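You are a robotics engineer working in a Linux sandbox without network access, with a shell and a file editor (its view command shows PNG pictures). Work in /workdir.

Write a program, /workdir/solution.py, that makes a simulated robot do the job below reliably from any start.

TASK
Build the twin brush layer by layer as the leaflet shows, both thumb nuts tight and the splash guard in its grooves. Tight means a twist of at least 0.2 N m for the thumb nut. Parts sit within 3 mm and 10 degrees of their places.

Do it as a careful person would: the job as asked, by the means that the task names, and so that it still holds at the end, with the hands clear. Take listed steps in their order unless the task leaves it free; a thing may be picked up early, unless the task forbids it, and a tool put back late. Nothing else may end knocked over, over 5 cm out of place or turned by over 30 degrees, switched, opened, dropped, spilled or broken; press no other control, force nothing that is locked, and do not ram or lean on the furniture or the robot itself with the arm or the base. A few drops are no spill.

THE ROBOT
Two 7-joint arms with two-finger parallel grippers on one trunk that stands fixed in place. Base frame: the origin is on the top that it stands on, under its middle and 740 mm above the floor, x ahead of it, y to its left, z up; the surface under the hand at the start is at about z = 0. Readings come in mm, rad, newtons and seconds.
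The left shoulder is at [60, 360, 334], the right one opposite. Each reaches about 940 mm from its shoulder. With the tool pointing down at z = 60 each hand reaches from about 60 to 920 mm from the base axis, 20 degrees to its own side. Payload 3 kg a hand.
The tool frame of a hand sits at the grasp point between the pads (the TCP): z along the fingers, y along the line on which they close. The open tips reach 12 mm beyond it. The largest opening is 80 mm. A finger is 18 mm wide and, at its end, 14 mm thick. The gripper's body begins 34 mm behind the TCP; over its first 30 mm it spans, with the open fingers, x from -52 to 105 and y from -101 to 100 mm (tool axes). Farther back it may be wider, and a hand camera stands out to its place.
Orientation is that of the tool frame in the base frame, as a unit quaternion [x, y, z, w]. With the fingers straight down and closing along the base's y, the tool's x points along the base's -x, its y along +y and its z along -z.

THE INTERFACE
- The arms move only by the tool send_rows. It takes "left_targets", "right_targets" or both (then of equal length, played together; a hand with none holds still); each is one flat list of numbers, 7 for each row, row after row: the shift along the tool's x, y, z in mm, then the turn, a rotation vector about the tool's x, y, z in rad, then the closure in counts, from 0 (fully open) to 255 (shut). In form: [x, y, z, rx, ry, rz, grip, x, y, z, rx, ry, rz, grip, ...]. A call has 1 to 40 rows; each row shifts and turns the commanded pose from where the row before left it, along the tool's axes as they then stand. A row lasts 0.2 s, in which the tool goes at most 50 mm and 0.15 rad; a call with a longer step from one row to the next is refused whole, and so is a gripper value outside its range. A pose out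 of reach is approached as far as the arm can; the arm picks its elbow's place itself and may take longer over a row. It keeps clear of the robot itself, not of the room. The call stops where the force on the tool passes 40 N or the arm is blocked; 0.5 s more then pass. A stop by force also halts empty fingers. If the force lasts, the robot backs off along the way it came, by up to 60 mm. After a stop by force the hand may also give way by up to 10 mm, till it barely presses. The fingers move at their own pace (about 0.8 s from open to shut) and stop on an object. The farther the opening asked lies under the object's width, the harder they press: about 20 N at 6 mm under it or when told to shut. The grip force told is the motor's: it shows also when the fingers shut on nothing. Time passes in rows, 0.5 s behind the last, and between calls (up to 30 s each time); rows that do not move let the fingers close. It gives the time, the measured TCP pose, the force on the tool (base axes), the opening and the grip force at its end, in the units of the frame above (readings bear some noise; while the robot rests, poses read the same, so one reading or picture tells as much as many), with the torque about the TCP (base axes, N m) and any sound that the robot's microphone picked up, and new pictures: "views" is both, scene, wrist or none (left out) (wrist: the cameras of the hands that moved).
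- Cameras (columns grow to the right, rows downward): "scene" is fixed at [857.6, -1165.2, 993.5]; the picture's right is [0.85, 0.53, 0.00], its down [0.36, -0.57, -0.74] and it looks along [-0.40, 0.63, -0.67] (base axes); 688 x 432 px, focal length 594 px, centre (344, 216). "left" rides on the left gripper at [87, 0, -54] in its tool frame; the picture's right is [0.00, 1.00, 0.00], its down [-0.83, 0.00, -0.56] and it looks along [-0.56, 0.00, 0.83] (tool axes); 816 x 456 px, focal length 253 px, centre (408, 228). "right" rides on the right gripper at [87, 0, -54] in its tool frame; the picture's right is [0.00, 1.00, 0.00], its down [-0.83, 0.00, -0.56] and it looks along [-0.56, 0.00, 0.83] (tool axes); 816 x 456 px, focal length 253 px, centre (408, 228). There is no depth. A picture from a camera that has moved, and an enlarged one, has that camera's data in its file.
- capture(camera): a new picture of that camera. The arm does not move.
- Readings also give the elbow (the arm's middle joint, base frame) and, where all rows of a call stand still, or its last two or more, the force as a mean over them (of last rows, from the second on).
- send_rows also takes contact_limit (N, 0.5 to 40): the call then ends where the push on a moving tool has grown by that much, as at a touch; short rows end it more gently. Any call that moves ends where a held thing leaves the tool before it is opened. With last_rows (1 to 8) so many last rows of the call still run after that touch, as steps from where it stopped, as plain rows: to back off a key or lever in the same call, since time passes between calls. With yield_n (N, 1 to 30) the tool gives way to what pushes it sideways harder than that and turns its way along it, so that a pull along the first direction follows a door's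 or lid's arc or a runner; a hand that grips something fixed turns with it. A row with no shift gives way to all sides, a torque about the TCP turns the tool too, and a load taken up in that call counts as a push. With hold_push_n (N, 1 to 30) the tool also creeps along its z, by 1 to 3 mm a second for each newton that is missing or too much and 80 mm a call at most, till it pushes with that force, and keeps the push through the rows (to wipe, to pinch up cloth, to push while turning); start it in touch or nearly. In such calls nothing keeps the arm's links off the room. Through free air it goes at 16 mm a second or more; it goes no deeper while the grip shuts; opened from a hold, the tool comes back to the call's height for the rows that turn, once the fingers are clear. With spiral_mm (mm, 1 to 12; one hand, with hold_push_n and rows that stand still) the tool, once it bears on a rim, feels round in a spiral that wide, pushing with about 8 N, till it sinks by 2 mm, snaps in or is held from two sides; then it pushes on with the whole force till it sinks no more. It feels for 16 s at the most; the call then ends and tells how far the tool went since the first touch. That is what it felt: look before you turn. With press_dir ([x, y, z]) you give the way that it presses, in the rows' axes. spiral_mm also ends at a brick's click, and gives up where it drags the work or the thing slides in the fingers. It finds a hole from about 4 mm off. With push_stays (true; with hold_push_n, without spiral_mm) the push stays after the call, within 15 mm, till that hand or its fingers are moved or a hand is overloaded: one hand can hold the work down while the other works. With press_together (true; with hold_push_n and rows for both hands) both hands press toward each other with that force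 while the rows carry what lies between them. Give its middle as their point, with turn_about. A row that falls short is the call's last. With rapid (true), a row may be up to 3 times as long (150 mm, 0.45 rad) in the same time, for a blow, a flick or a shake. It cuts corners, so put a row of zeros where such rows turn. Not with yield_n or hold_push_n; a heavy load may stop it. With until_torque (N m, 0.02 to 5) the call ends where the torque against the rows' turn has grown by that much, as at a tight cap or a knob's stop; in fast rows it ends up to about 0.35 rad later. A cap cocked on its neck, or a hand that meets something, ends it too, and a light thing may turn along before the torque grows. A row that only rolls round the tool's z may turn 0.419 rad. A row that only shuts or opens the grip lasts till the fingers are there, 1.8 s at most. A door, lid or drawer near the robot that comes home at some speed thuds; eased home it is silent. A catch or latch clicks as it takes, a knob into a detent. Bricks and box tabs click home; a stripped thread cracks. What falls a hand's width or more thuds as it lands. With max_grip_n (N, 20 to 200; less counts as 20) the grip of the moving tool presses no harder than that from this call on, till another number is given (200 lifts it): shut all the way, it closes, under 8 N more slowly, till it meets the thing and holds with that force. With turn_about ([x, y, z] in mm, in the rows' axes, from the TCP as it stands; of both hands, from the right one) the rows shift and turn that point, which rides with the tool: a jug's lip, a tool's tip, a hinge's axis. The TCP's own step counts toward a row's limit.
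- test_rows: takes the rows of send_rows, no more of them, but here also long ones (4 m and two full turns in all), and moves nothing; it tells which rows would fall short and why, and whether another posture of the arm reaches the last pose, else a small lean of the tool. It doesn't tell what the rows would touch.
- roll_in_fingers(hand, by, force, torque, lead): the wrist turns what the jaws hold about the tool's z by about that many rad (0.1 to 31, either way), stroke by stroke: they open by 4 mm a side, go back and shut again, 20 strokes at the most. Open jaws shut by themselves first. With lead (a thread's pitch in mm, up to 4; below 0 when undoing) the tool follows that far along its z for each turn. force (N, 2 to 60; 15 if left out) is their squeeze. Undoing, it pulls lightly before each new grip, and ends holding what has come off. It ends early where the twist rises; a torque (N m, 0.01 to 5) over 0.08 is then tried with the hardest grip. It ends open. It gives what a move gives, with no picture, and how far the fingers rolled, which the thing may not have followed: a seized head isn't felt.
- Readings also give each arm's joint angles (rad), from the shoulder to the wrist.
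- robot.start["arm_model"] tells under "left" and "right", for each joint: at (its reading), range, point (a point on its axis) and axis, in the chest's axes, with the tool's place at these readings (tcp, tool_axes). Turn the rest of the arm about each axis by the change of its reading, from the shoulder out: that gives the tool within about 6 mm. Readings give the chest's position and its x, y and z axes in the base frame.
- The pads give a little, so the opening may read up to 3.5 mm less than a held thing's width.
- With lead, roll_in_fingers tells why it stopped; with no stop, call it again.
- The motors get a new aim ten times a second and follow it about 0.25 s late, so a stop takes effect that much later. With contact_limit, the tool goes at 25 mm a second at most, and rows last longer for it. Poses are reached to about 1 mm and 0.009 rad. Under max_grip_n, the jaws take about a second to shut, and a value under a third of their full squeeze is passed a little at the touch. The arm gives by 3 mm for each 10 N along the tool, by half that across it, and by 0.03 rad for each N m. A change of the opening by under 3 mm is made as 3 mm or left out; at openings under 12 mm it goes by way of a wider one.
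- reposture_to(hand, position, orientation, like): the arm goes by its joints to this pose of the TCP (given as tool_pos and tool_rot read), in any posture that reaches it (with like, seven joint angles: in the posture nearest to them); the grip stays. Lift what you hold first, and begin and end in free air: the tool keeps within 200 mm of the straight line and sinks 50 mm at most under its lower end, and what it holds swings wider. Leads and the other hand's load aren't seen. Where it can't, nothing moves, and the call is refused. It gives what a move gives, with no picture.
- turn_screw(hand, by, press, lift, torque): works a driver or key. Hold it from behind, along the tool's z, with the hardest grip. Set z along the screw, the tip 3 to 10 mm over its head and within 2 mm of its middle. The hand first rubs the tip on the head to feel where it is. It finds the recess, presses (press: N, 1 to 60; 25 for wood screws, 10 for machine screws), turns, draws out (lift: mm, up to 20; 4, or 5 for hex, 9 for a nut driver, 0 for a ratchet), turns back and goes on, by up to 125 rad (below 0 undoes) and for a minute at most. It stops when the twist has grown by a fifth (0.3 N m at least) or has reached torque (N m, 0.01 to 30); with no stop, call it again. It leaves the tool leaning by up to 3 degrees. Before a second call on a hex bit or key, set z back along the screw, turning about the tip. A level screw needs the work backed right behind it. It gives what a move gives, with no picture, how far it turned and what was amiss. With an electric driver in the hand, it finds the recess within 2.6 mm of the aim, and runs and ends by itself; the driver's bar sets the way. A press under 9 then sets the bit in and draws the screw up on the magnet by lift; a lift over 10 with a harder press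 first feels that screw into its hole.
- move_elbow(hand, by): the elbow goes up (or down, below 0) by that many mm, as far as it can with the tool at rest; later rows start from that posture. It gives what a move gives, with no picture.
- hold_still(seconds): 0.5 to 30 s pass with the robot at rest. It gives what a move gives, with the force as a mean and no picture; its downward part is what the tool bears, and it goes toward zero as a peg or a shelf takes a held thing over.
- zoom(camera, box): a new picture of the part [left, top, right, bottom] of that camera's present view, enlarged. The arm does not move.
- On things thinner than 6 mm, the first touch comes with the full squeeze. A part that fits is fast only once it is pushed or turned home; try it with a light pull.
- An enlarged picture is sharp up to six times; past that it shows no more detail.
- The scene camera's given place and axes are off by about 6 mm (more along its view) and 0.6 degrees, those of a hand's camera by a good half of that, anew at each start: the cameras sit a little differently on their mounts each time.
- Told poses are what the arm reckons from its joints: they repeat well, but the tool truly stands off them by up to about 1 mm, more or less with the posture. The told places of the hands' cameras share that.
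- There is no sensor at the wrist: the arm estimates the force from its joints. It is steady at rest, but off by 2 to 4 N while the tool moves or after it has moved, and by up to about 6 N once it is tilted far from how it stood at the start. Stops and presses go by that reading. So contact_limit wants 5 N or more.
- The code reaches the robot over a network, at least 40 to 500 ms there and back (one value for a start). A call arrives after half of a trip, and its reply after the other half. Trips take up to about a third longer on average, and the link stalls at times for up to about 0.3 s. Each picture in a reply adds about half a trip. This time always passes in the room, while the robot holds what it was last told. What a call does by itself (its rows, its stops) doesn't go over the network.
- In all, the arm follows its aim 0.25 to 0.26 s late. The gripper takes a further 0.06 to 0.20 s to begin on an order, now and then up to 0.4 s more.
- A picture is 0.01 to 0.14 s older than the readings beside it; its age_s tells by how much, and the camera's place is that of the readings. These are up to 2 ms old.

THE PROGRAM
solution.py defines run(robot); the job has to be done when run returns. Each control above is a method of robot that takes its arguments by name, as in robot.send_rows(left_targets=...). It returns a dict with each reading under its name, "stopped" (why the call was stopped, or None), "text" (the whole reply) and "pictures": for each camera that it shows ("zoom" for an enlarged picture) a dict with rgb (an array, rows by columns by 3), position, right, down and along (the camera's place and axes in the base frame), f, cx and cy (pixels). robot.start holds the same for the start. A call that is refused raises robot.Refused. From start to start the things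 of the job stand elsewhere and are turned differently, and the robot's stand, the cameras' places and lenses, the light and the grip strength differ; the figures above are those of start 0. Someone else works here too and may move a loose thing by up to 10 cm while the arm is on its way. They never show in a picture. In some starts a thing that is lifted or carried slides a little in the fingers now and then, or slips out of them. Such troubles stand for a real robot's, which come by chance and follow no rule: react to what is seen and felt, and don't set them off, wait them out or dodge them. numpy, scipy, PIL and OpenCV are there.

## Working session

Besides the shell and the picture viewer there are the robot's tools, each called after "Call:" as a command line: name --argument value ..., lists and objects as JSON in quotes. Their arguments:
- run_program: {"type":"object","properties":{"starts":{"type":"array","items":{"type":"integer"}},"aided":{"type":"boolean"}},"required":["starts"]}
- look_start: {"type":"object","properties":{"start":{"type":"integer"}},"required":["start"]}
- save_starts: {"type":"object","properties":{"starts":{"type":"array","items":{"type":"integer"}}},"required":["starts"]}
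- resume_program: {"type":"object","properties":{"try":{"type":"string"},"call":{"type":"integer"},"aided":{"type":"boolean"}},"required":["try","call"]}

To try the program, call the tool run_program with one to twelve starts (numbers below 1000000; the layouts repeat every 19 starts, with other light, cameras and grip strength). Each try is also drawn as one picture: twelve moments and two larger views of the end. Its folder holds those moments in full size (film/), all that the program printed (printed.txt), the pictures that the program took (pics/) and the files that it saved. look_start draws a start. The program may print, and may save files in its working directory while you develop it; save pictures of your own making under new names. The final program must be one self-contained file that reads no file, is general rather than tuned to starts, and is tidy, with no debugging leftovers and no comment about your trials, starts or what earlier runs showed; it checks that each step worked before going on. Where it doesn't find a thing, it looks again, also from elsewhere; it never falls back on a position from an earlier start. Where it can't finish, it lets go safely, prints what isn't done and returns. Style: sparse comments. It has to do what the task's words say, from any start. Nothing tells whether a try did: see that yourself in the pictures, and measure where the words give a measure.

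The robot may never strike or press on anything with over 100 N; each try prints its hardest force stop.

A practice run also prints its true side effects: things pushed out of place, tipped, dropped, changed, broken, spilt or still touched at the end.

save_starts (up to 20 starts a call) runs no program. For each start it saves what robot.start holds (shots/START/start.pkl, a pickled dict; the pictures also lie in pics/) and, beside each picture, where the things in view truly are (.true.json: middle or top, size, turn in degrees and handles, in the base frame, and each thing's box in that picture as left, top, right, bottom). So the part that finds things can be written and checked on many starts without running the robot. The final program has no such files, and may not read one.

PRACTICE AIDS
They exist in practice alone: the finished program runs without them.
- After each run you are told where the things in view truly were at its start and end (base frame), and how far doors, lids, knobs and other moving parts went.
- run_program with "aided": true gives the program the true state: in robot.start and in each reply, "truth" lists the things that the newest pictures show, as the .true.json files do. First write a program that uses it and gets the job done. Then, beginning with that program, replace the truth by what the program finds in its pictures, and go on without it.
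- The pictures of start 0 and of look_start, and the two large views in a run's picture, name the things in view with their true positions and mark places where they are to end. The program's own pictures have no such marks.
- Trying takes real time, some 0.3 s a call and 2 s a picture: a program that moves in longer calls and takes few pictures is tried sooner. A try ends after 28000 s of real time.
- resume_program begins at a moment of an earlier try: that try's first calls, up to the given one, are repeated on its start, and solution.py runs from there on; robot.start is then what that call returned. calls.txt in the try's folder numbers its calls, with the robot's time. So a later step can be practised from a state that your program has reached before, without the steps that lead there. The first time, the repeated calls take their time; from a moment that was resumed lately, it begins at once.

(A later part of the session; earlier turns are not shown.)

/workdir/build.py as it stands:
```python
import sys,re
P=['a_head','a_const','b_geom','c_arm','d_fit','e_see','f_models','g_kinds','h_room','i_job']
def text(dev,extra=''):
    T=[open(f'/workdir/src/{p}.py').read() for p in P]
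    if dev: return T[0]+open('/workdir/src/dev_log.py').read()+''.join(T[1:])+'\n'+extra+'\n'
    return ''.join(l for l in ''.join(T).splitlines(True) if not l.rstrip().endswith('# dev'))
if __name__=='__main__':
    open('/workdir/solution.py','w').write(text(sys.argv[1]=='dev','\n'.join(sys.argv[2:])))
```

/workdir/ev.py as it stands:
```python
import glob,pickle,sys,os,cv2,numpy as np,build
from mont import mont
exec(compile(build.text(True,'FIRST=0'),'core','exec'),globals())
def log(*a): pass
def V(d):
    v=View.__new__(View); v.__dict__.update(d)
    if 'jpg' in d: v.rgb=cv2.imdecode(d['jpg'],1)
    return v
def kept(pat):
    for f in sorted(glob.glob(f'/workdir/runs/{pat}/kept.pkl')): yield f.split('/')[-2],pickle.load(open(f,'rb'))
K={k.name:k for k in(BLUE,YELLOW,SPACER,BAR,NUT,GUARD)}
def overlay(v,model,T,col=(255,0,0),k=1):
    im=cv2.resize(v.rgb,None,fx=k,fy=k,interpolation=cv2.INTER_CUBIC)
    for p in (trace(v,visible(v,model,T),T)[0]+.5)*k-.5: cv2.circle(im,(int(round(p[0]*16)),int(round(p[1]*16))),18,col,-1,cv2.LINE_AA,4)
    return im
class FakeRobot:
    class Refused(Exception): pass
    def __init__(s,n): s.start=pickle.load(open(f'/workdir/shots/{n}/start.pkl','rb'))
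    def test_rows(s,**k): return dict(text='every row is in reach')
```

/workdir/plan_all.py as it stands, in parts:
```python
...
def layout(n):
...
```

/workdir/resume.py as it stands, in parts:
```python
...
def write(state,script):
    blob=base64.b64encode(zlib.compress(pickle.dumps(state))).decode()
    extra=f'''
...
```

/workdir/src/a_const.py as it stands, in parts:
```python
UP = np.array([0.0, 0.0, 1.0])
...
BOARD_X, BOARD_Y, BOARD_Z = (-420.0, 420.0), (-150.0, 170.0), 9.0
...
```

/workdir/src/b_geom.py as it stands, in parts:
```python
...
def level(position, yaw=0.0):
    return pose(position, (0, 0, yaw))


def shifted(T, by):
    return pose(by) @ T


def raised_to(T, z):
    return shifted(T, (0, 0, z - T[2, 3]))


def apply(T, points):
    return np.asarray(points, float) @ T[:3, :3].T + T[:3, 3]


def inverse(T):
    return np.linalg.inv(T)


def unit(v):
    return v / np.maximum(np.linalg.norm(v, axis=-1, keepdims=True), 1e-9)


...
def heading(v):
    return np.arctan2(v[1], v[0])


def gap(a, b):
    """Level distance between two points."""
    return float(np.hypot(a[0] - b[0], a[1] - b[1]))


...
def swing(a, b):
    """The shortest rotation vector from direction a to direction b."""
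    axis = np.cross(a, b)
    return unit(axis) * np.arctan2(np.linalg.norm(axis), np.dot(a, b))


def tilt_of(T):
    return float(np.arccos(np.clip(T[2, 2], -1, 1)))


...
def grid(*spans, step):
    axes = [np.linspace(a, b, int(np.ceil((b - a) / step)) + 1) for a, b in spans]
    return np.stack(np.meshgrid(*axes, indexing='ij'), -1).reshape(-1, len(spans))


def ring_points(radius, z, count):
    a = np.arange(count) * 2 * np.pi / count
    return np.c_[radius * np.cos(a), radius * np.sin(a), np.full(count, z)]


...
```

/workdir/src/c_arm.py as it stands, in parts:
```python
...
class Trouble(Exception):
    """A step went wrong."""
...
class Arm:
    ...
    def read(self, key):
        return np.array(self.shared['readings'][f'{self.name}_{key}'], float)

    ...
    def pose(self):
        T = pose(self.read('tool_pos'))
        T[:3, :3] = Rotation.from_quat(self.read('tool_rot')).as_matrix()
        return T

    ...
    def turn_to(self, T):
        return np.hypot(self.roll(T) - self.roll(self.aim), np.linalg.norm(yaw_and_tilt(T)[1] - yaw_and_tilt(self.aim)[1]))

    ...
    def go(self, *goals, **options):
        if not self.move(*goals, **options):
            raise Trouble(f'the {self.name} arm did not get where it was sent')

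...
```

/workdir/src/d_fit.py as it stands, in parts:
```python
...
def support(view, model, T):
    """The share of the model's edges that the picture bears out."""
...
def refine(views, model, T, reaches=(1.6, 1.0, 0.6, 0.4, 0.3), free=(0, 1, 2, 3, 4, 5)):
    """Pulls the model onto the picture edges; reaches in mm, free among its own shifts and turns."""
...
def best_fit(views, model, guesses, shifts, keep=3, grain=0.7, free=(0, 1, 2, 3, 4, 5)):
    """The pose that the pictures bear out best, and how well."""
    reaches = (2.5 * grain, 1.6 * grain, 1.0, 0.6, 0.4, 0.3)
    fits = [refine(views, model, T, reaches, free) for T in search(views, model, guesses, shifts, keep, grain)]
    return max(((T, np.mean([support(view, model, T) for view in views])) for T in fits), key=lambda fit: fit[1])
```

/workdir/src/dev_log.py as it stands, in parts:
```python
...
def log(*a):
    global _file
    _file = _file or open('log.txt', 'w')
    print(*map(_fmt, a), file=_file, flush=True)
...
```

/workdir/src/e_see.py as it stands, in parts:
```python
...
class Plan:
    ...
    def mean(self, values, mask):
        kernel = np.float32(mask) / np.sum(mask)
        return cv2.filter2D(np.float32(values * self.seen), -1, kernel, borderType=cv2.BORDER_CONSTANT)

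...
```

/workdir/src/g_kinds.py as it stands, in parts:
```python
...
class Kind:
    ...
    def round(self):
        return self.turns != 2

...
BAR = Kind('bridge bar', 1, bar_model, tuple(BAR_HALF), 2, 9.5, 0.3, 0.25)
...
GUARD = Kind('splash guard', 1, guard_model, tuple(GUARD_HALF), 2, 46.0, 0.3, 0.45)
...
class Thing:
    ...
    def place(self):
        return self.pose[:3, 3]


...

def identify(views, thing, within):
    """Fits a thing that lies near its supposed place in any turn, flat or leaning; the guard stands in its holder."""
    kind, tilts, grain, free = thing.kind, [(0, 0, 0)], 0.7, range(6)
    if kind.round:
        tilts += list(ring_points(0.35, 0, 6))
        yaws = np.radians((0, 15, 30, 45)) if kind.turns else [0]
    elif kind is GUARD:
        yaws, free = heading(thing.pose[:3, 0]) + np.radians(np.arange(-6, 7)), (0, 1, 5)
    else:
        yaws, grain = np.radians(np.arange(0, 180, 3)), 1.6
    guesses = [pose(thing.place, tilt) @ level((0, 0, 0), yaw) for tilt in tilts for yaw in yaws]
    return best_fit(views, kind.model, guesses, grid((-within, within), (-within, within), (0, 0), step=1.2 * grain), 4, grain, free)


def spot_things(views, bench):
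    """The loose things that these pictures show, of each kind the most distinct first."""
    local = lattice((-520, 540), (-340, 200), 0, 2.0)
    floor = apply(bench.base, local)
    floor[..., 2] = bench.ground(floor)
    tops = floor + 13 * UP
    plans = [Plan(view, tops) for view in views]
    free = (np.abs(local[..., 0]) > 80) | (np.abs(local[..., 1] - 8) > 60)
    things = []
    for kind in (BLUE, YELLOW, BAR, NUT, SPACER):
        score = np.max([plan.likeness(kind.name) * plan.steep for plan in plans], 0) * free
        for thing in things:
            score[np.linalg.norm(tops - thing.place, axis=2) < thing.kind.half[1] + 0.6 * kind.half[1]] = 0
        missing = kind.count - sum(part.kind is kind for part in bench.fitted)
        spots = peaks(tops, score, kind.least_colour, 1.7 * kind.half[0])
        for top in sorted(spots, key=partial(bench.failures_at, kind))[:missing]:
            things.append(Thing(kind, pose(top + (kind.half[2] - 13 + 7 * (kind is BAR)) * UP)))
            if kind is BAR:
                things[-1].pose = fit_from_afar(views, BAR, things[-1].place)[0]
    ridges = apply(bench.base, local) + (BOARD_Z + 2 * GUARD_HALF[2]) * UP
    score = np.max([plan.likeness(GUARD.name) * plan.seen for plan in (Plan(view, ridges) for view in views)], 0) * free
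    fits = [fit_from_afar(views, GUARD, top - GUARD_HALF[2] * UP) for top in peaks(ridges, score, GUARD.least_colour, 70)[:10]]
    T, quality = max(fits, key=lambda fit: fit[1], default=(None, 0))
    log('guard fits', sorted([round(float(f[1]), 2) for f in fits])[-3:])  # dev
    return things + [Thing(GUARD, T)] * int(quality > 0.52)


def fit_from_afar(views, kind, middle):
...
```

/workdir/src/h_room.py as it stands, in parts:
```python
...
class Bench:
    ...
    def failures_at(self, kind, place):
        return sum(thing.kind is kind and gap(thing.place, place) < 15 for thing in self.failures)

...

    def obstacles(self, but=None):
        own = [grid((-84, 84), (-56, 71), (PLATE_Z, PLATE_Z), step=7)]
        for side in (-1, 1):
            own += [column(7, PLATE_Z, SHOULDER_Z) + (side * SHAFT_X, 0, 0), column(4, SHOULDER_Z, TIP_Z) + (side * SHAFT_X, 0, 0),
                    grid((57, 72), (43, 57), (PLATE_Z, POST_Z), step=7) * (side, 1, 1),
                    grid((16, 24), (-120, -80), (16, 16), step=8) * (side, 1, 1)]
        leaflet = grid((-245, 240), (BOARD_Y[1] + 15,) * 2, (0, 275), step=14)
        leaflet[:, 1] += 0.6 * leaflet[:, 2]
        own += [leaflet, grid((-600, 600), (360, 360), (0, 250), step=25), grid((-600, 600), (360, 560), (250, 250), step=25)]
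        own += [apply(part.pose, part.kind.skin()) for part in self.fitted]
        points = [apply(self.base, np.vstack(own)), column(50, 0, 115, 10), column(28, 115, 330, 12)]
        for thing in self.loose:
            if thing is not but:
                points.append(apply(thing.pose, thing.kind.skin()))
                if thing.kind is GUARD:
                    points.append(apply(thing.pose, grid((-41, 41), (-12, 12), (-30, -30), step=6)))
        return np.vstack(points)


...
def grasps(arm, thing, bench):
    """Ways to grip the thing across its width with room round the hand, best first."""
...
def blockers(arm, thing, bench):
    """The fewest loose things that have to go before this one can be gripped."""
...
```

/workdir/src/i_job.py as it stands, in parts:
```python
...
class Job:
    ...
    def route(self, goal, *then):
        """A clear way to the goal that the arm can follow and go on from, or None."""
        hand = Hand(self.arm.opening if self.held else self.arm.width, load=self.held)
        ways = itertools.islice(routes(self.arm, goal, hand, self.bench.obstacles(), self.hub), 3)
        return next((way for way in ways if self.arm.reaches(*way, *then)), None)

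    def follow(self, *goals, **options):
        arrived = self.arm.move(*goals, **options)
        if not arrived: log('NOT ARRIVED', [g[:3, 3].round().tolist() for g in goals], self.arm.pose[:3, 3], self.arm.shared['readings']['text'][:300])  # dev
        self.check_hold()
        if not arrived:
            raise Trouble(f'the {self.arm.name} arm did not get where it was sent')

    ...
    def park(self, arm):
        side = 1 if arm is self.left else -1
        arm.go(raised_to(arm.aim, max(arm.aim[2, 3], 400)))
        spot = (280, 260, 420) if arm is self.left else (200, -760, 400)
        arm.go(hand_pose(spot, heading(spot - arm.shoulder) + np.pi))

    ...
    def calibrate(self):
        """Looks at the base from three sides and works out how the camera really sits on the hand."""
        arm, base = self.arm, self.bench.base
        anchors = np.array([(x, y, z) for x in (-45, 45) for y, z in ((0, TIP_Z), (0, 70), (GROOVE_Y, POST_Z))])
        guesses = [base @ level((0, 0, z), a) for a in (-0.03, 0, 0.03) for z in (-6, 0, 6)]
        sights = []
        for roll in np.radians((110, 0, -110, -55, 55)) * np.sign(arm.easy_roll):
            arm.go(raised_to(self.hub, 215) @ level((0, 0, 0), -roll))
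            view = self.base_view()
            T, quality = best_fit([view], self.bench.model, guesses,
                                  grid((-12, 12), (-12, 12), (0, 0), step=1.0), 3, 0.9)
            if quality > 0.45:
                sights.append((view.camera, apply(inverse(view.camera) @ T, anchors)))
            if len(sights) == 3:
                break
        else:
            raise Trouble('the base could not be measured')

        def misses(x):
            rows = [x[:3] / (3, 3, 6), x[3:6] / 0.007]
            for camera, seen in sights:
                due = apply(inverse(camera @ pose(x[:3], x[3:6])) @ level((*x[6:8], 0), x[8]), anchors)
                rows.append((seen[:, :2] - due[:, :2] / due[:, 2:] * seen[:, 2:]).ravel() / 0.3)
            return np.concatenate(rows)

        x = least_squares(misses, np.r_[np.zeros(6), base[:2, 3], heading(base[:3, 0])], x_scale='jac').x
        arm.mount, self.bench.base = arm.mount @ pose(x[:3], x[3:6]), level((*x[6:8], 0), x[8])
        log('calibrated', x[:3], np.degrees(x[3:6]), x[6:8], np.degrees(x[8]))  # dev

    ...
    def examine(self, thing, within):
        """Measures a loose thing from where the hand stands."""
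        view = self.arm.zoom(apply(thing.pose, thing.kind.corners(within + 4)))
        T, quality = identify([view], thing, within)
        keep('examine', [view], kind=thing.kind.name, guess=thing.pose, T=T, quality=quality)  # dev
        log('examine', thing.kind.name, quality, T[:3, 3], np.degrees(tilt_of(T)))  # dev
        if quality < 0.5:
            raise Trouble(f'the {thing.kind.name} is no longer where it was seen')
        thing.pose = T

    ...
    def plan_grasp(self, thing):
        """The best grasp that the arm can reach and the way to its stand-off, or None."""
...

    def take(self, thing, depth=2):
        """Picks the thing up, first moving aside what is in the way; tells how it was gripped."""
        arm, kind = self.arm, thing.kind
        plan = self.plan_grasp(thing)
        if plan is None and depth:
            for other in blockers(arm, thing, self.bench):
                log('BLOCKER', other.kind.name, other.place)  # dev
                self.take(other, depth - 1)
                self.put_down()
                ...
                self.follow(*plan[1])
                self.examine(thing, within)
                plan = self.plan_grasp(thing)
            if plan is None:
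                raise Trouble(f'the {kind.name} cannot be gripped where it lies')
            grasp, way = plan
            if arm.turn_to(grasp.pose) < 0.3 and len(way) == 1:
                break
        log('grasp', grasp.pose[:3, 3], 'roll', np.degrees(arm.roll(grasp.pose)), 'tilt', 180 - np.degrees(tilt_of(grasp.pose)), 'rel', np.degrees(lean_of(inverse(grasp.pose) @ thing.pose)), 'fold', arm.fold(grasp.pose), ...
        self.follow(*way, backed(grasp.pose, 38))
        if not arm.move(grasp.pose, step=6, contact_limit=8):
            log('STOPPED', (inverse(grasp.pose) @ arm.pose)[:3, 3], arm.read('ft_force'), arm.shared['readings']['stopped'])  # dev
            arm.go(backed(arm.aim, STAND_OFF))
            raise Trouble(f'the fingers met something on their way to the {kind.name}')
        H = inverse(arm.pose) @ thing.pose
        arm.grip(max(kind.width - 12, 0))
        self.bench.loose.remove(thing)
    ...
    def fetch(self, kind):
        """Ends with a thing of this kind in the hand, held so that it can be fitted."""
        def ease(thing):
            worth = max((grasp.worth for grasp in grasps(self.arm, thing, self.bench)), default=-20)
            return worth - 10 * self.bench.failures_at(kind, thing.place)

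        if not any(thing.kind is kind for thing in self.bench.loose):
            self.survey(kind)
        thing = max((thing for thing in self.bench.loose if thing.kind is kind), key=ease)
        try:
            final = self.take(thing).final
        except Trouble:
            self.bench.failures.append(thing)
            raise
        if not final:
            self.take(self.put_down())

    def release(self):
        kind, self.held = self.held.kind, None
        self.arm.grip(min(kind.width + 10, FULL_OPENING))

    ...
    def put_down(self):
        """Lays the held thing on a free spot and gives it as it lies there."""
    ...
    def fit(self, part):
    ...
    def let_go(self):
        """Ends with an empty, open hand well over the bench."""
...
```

View /workdir/v/a.png

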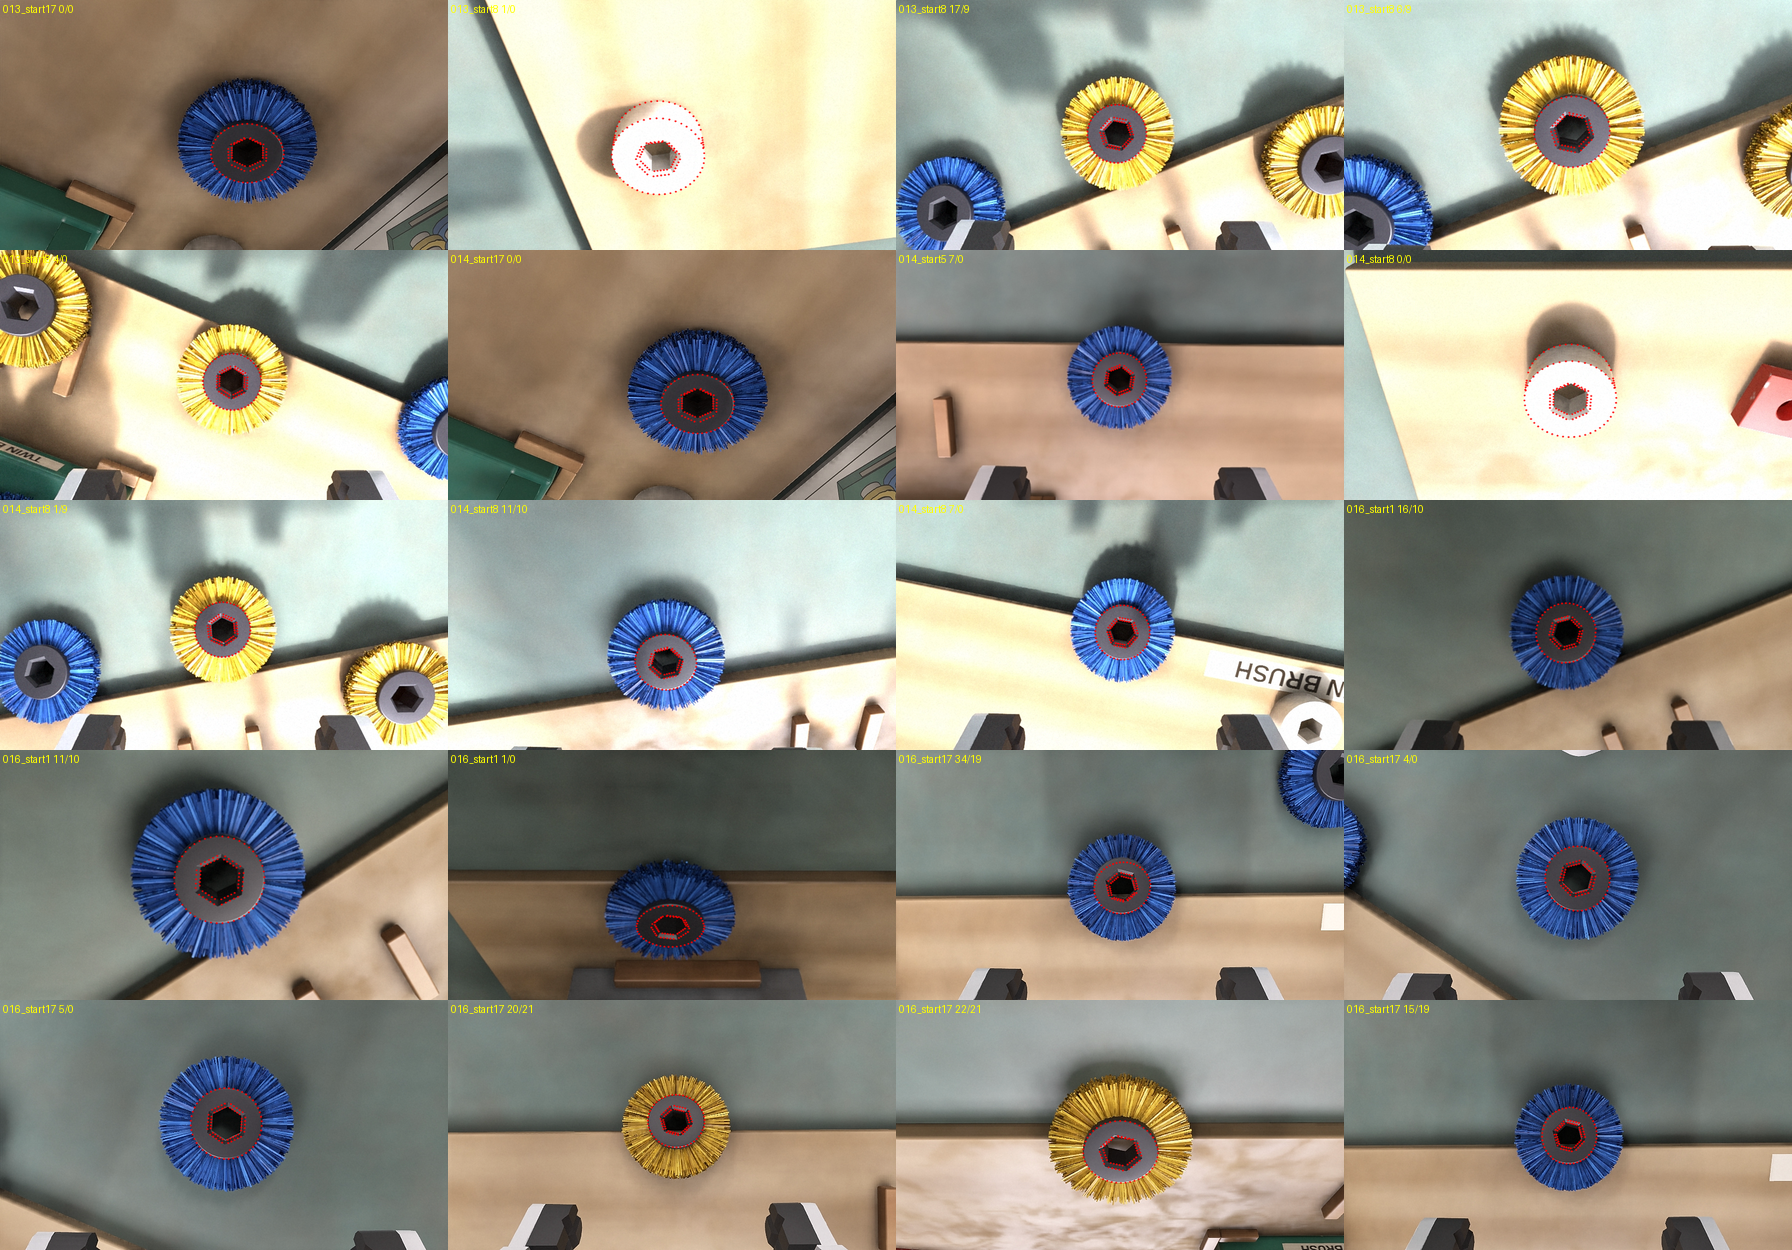

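```bash
cd /workdir; cat > ed.py <<'EOF'
def sub(p,a,b,new):
    s=open(p).read(); i=s.index(a); j=s.index(b,i+1) if b else len(s)
    open(p,'w').write(s[:i]+new+s[j:])
def rep(p,a,b):
    s=open(p).read(); assert a in s,a; open(p,'w').write(s.replace(a,b))
M,J,R,G,C,A,E,F,B=['/workdir/src/%s.py'%n for n in 'f_models i_job h_room g_kinds a_const c_arm e_see d_fit b_geom'.split()]
EOF
python3 - <<'EOF'
from ed import *
rep(R,'''    def obstacles(self, but=None):''','''    def resting(self, kind, place):
        """How a round thing lies at this place: flat, or leaning on the board's edge."""
        x, y, _ = apply(inverse(self.base), place)
        out, way = max((x - BOARD_X[1], 0), (y - BOARD_Y[1], 1), (BOARD_X[0] - x, 2), (BOARD_Y[0] - y, 3))
        radius, _, half = kind.half
        if not 0 < out < radius:
            return pose((*place[:2], half + BOARD_Z * (out <= 0)))
        tilts = np.linspace(0, 0.8, 81)
        sin, cos = np.sin(tilts), np.cos(tilts)
        k = np.argmin(np.abs((out - half * sin) * sin + (radius * sin - BOARD_Z) * cos))
        axis = (self.base @ level((0, 0, 0), way * np.pi / 2))[:3, 1]
        return pose((*place[:2], half * cos[k] + radius * sin[k]), tilts[k] * axis)

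    def obstacles(self, but=None):''')
sub(G,'def identify','def spot_things','''def identify(view, thing, within, bench):
    """Fits a thing that lies near its supposed place in any turn, flat or leaning; the guard stands in its holder."""
    kind, tilts, grain, free = thing.kind, [(0, 0, 0)], 0.7, range(6)
    if kind.round:
        tilts += [swing(UP, thing.pose[:3, 2]), *ring_points(0.35, 0, 6)]
        yaws = np.radians((0, 15, 30, 45)) if kind.turns else [0]
    elif kind is GUARD:
        yaws, free = heading(thing.pose[:3, 0]) + np.radians(np.arange(-6, 7)), (0, 1, 5)
    else:
        yaws, grain = np.radians(np.arange(0, 180, 3)), 1.6
    guesses = [pose(thing.place, tilt) @ level((0, 0, 0), yaw) for tilt in tilts for yaw in yaws]
    shifts = grid((-within, within), (-within, within), (0, 0), step=1.2 * grain)
    T, quality = best_fit([view], kind.model, guesses, shifts, 4, grain, free)
    if not kind.round:
        return T, quality
    # Seen along its axis, its tilt hardly shows; so the ways in which it can rest there get the benefit of the doubt.
    top = T @ pose(kind.half[2] * UP)
    normals = {tuple(bench.resting(kind, T[:3, 3] + off)[:3, 2].round(2)) for off in ring_points(2.5, 0, 4)}
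    rests = [pose(top[:3, 3], swing(T[:3, 2], unit(np.array(n)))) @ shifted(T, -top[:3, 3]) for n in normals]
    rests = [refine([view], kind.model, rest, free=(0, 1, 2, 5)) for rest in rests]
    fits = [(rest, support(view, kind.model, rest)) for rest in rests]
    best = max(fits, key=lambda fit: fit[1])
    return best if best[1] > quality - 0.08 else (T, quality)


''')
rep(J,'identify([view], thing, within)','identify(view, thing, within, self.bench)')
rep(G,'''            things.append(Thing(kind, pose(top + (kind.half[2] - 13 + 7 * (kind is BAR)) * UP)))
            if kind is BAR:
                things[-1].pose = fit_from_afar(views, BAR, things[-1].place)[0]
''','''            things.append(Thing(kind, bench.resting(kind, top) if kind.round else fit_from_afar(views, kind, top - 1.5 * UP)[0]))
''')
sub(J,'    def take(self','        log(\'grasp\'','''    def approach(self, thing, depth):
        """Measures the thing from close by and moves aside what is in the way; gives the grasp and the way to it."""
        plan = self.plan_grasp(thing) or self.plan_grasp(Thing(thing.kind, shifted(thing.pose, 45 * UP)))
        for within in (16, 6, 6):
            if plan is None:
                break
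            self.follow(*plan[1])
            self.examine(thing, within)
            plan = self.plan_grasp(thing)
            if plan and self.arm.turn_to(plan[0].pose) < 0.3 and len(plan[1]) == 1:
                break
        others = blockers(self.arm, thing, self.bench) if plan is None and depth else []
        for other in others:
            log('BLOCKER', other.kind.name, other.place)  # dev
            self.take(other, depth - 1)
            self.put_down()
        if others:
            return self.approach(thing, depth - 1)
        if plan is None:
            raise Trouble(f'the {thing.kind.name} cannot be gripped where it lies')
        return plan

    def take(self, thing, depth=2):
        """Picks the thing up and tells how it was gripped."""
        arm, kind = self.arm, thing.kind
        grasp, way = self.approach(thing, depth)
''')
sub(J,'''        try:
            final = self.take(thing).final''','    def release','''        try:
            if kind is not GUARD and self.bench.failures_at(kind, thing.place) in (2, 4) and grasps(self.left, thing, self.bench):
                thing = self.hand_over(thing)
            final = self.take(thing).final
        except Trouble:
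            self.bench.failures.append(thing)
            raise
        if not final:
            self.take(self.put_down())

    def hand_over(self, thing):
        """The left arm lays the thing where the right one can take it."""
        base = self.bench.base
        self.park(self.right)
        self.arm = self.left
        try:
            self.calibrate()
            self.take(thing)
            return self.put_down()
        finally:
            self.let_go()
            self.park(self.left)
            self.arm, self.bench.base = self.right, base

''')
rep(J,"            arm.go(raised_to(self.hub, 215) @ level((0, 0, 0), -roll))\n","            way = self.route(raised_to(self.hub, 215) @ level((0, 0, 0), -roll))\n            if way is None:\n                continue\n            self.follow(*way)\n")
rep(J,"        side = 1 if arm is self.left else -1\n","")
EOF
cat > s.py <<'EOF'
from plan_all import *
for n in range(19):
    J=layout(n)
    for t in J.bench.loose:
        if t.kind.round:
            R=J.bench.resting(t.kind,t.place); e=np.degrees(np.linalg.norm(swing(R[:3,2],t.pose[:3,2])))
            if e>2 or abs(R[2,3]-t.place[2])>1: print(n,t.kind.name,t.place,apply(inverse(J.bench.base),t.place).round(1),'tilt',round(np.degrees(tilt_of(t.pose))),'model',round(np.degrees(tilt_of(R))),R[2,3].round(1))
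errs=[]
for run,k in kept('01[3-6]*'):
    n=int(run.split('start')[1])%19; J=layout(n)
    for e in k:
        if e['tag']!='examine' or e['kind'] in('splash guard','bridge bar'): continue
        c=[t for t in J.bench.loose if t.kind.name==e['kind'] and gap(t.place,e['T'][:3,3])<8]
        if not c: continue
        kind=K[e['kind']]
        T,q=identify(V(e['views'][0]),Thing(kind,J.bench.resting(kind,e['guess'][:3,3])),16,J.bench)
        err=np.degrees(np.linalg.norm(swing(c[0].pose[:3,2],T[:3,2]))); errs.append((err,T[2,3]-c[0].place[2],q-e['quality']))
        if err>2.5 or q<0.6 or abs(errs[-1][1])>1.6: print(run,e['kind'],'q%.2f/%.2f'%(q,e['quality']),T[:3,3].round(1),c[0].place,'err %.0f'%err)
print(len(errs),np.mean(errs,0),np.std(errs,0))
EOF
time python3 s.py
```

```text
0 yellow ring [ 225. -270.   14.] [-130.  -156.8   14. ] tilt 19 model 15 14.5
0 blue ring [ 121. -170.   13.] [-274.2 -159.7   13. ] tilt 17 model 14 13.7
1 blue ring [ 283. -425.   10.] [  20.6 -175.9   10. ] tilt 10 model 10 11.8
1 blue ring [ 100. -232.   11.] [-245.2 -168.9   11. ] tilt 11 model 11 12.4
2 yellow ring [ 425. -468.   15.] [ 151.5 -155.4   15. ] tilt 20 model 16 14.7
3 blue ring [ 120. -184.   10.] [-265.  -170.3   10. ] tilt 11 model 11 12.4
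3 yellow ring [ 374. -444.   10.] [  98.4 -174.5   10. ] tilt 10 model 10 11.8
3 blue ring [ 212. -285.   10.] [-128.6 -176.6   10. ] tilt 9 model 9 11.5
3 yellow ring [ 536. -579.   15.] [ 308.4 -155.4   15. ] tilt 20 model 16 14.7
4 blue ring [ 270. -341.   10.] [ -47.9 -175.2   10. ] tilt 10 model 10 11.8
4 blue ring [327.  95.  15.] [-315.9  173.4   15. ] tilt 21 model 17 15.3
6 blue ring [ 301. -369.   10.] [  -6.2 -173.1   10. ] tilt 10 model 10 12.1
6 yellow ring [ 512. -564.   13.] [ 280.9 -161.8   13. ] tilt 16 model 13 13.4
8 blue ring [ 368. -436.   10.] [  88.5 -173.1   10. ] tilt 10 model 10 12.1
8 yellow ring [ 294. -368.   10.] [ -11.9 -177.3   10. ] tilt 9 model 9 11.5
9 blue ring [ 248. -294.   14.] [ -96.7 -157.5   14. ] tilt 18 model 15 14.2
11 blue ring [ 250. -304.   13.] [ -88.2 -163.2   13. ] tilt 16 model 13 13.2
11 blue ring [ 146. -192.   14.] [-241.  -157.5   14. ] tilt 18 model 15 14.2
11 yellow ring [ 521. -563.   15.] [ 286.5 -154.7   15. ] tilt 21 model 17 15.0
12 blue ring [ 214. -260.   14.] [-144.8 -157.5   14. ] tilt 18 model 15 14.2
13 yellow ring [ 461. -504.   15.] [ 202.4 -155.4   15. ] tilt 20 model 16 14.7
15 blue ring [ 349. -403.   13.] [  51.8 -163.2   13. ] tilt 16 model 13 13.2
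16 blue ring [ 216. -262.   14.] [-142.  -157.5   14. ] tilt 18 model 15 14.2
16 blue ring [ 104. -164.   11.] [-290.5 -167.4   11. ] tilt 11 model 11 12.6
16 yellow ring [ 440. -496.   12.] [ 181.9 -164.6   12. ] tilt 15 model 12 12.9
17 blue ring [ 201. -246.   14.] [-163.9 -156.8   14. ] tilt 19 model 15 14.5
17 yellow ring [ 417. -457.   15.] [ 138.  -153.3   15. ] tilt 21 model 17 15.3
18 blue ring [ 197. -247.   13.] [-166.  -160.4   13. ] tilt 17 model 14 13.7
013_start8 spacer q0.55/0.56 [ 597.3 -567.    16.3] [ 596. -566.   16.] err 0
014_start8 yellow ring q0.76/0.76 [ 292.8 -368.    10.1] [ 294. -368.   10.] err 9
016_start17 blue ring q0.84/0.63 [ 200.4 -246.    14.1] [ 201. -246.   14.] err 5
016_start17 yellow ring q0.79/0.80 [ 416.6 -457.3   16.3] [ 417. -457.   15.] err 3
016_start17 blue ring q0.85/0.59 [ 200.1 -246.1   14.3] [ 201. -246.   14.] err 5
016_start17 blue ring q0.76/0.79 [ 200.3 -246.    15.2] [ 201. -246.   14.] err 3
016_start17 blue ring q0.75/0.80 [ 200.3 -245.8   14.5] [ 201. -246.   14.] err 3
016_start4 yellow ring q0.84/0.85 [ 544.4 -338.6   17.7] [ 544. -340.   16.] err 0
114 [ 0.27543066  0.29117762 -0.00452472] [1.14111865 0.5174598  0.03348555]
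real	0m53.951s
user	0m44.522s
sys	0m9.544s
```

```bash
cd /workdir; python3 - <<'EOF'
from ed import *
sub(R,'''        tilts = np.linspace(0, 0.8, 81)''','''    def obstacles''','''        rim = half - 2 * (kind.model is ring_model)  # the bristles are thinner than the hub
        tilts = np.linspace(0, 0.8, 81)
        heights = rim * np.cos(tilts) + radius * np.sin(tilts)
        k = np.argmin(np.abs(out * np.sin(tilts) + (heights - BOARD_Z) * np.cos(tilts) - (half if out < 15.5 else rim)))
        return pose((*place[:2], heights[k]), tilts[k] * (self.base @ level((0, 0, 0), way * np.pi / 2))[:3, 1])

''')
sub(G,'''    top = T @ pose(kind.half[2] * UP)''','''def spot_things''','''    fits = [(T, quality, 0.1)]
    for rest in (bench.resting(kind, T[:3, 3] + off) for off in ring_points(2.5, 0, 4)):
        normal = rest[:3, 2]
        turned = pose(T[:3, 3] + kind.half[2] * (T[:3, 2] - normal), swing(T[:3, 2], normal)) @ shifted(T, -T[:3, 3])
        turned = refine([view], kind.model, turned, free=(0, 1, 2, 5))
        fits.append((turned, support(view, kind.model, turned), 0.02 * abs(turned[2, 3] - rest[2, 3])))
    return max(fits, key=lambda fit: fit[1] - fit[2])[:2]


''')
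EOF
time python3 s.py
```

```text
013_start8 spacer q0.55/0.56 [ 597.3 -567.    16.3] [ 596. -566.   16.] err 0
016_start17 yellow ring q0.81/0.80 [ 416.7 -457.2   16.9] [ 417. -457.   15.] err 2
016_start4 yellow ring q0.84/0.85 [ 544.4 -338.6   17.7] [ 544. -340.   16.] err 0
114 [ 0.10036575  0.30144458 -0.00495139] [0.34368848 0.55282559 0.02962202]
real	1m2.133s
user	0m51.131s
sys	0m11.179s
```

```bash
cd /workdir; python3 build.py dev; python3 -m py_compile solution.py
```

```text
(no output)
```

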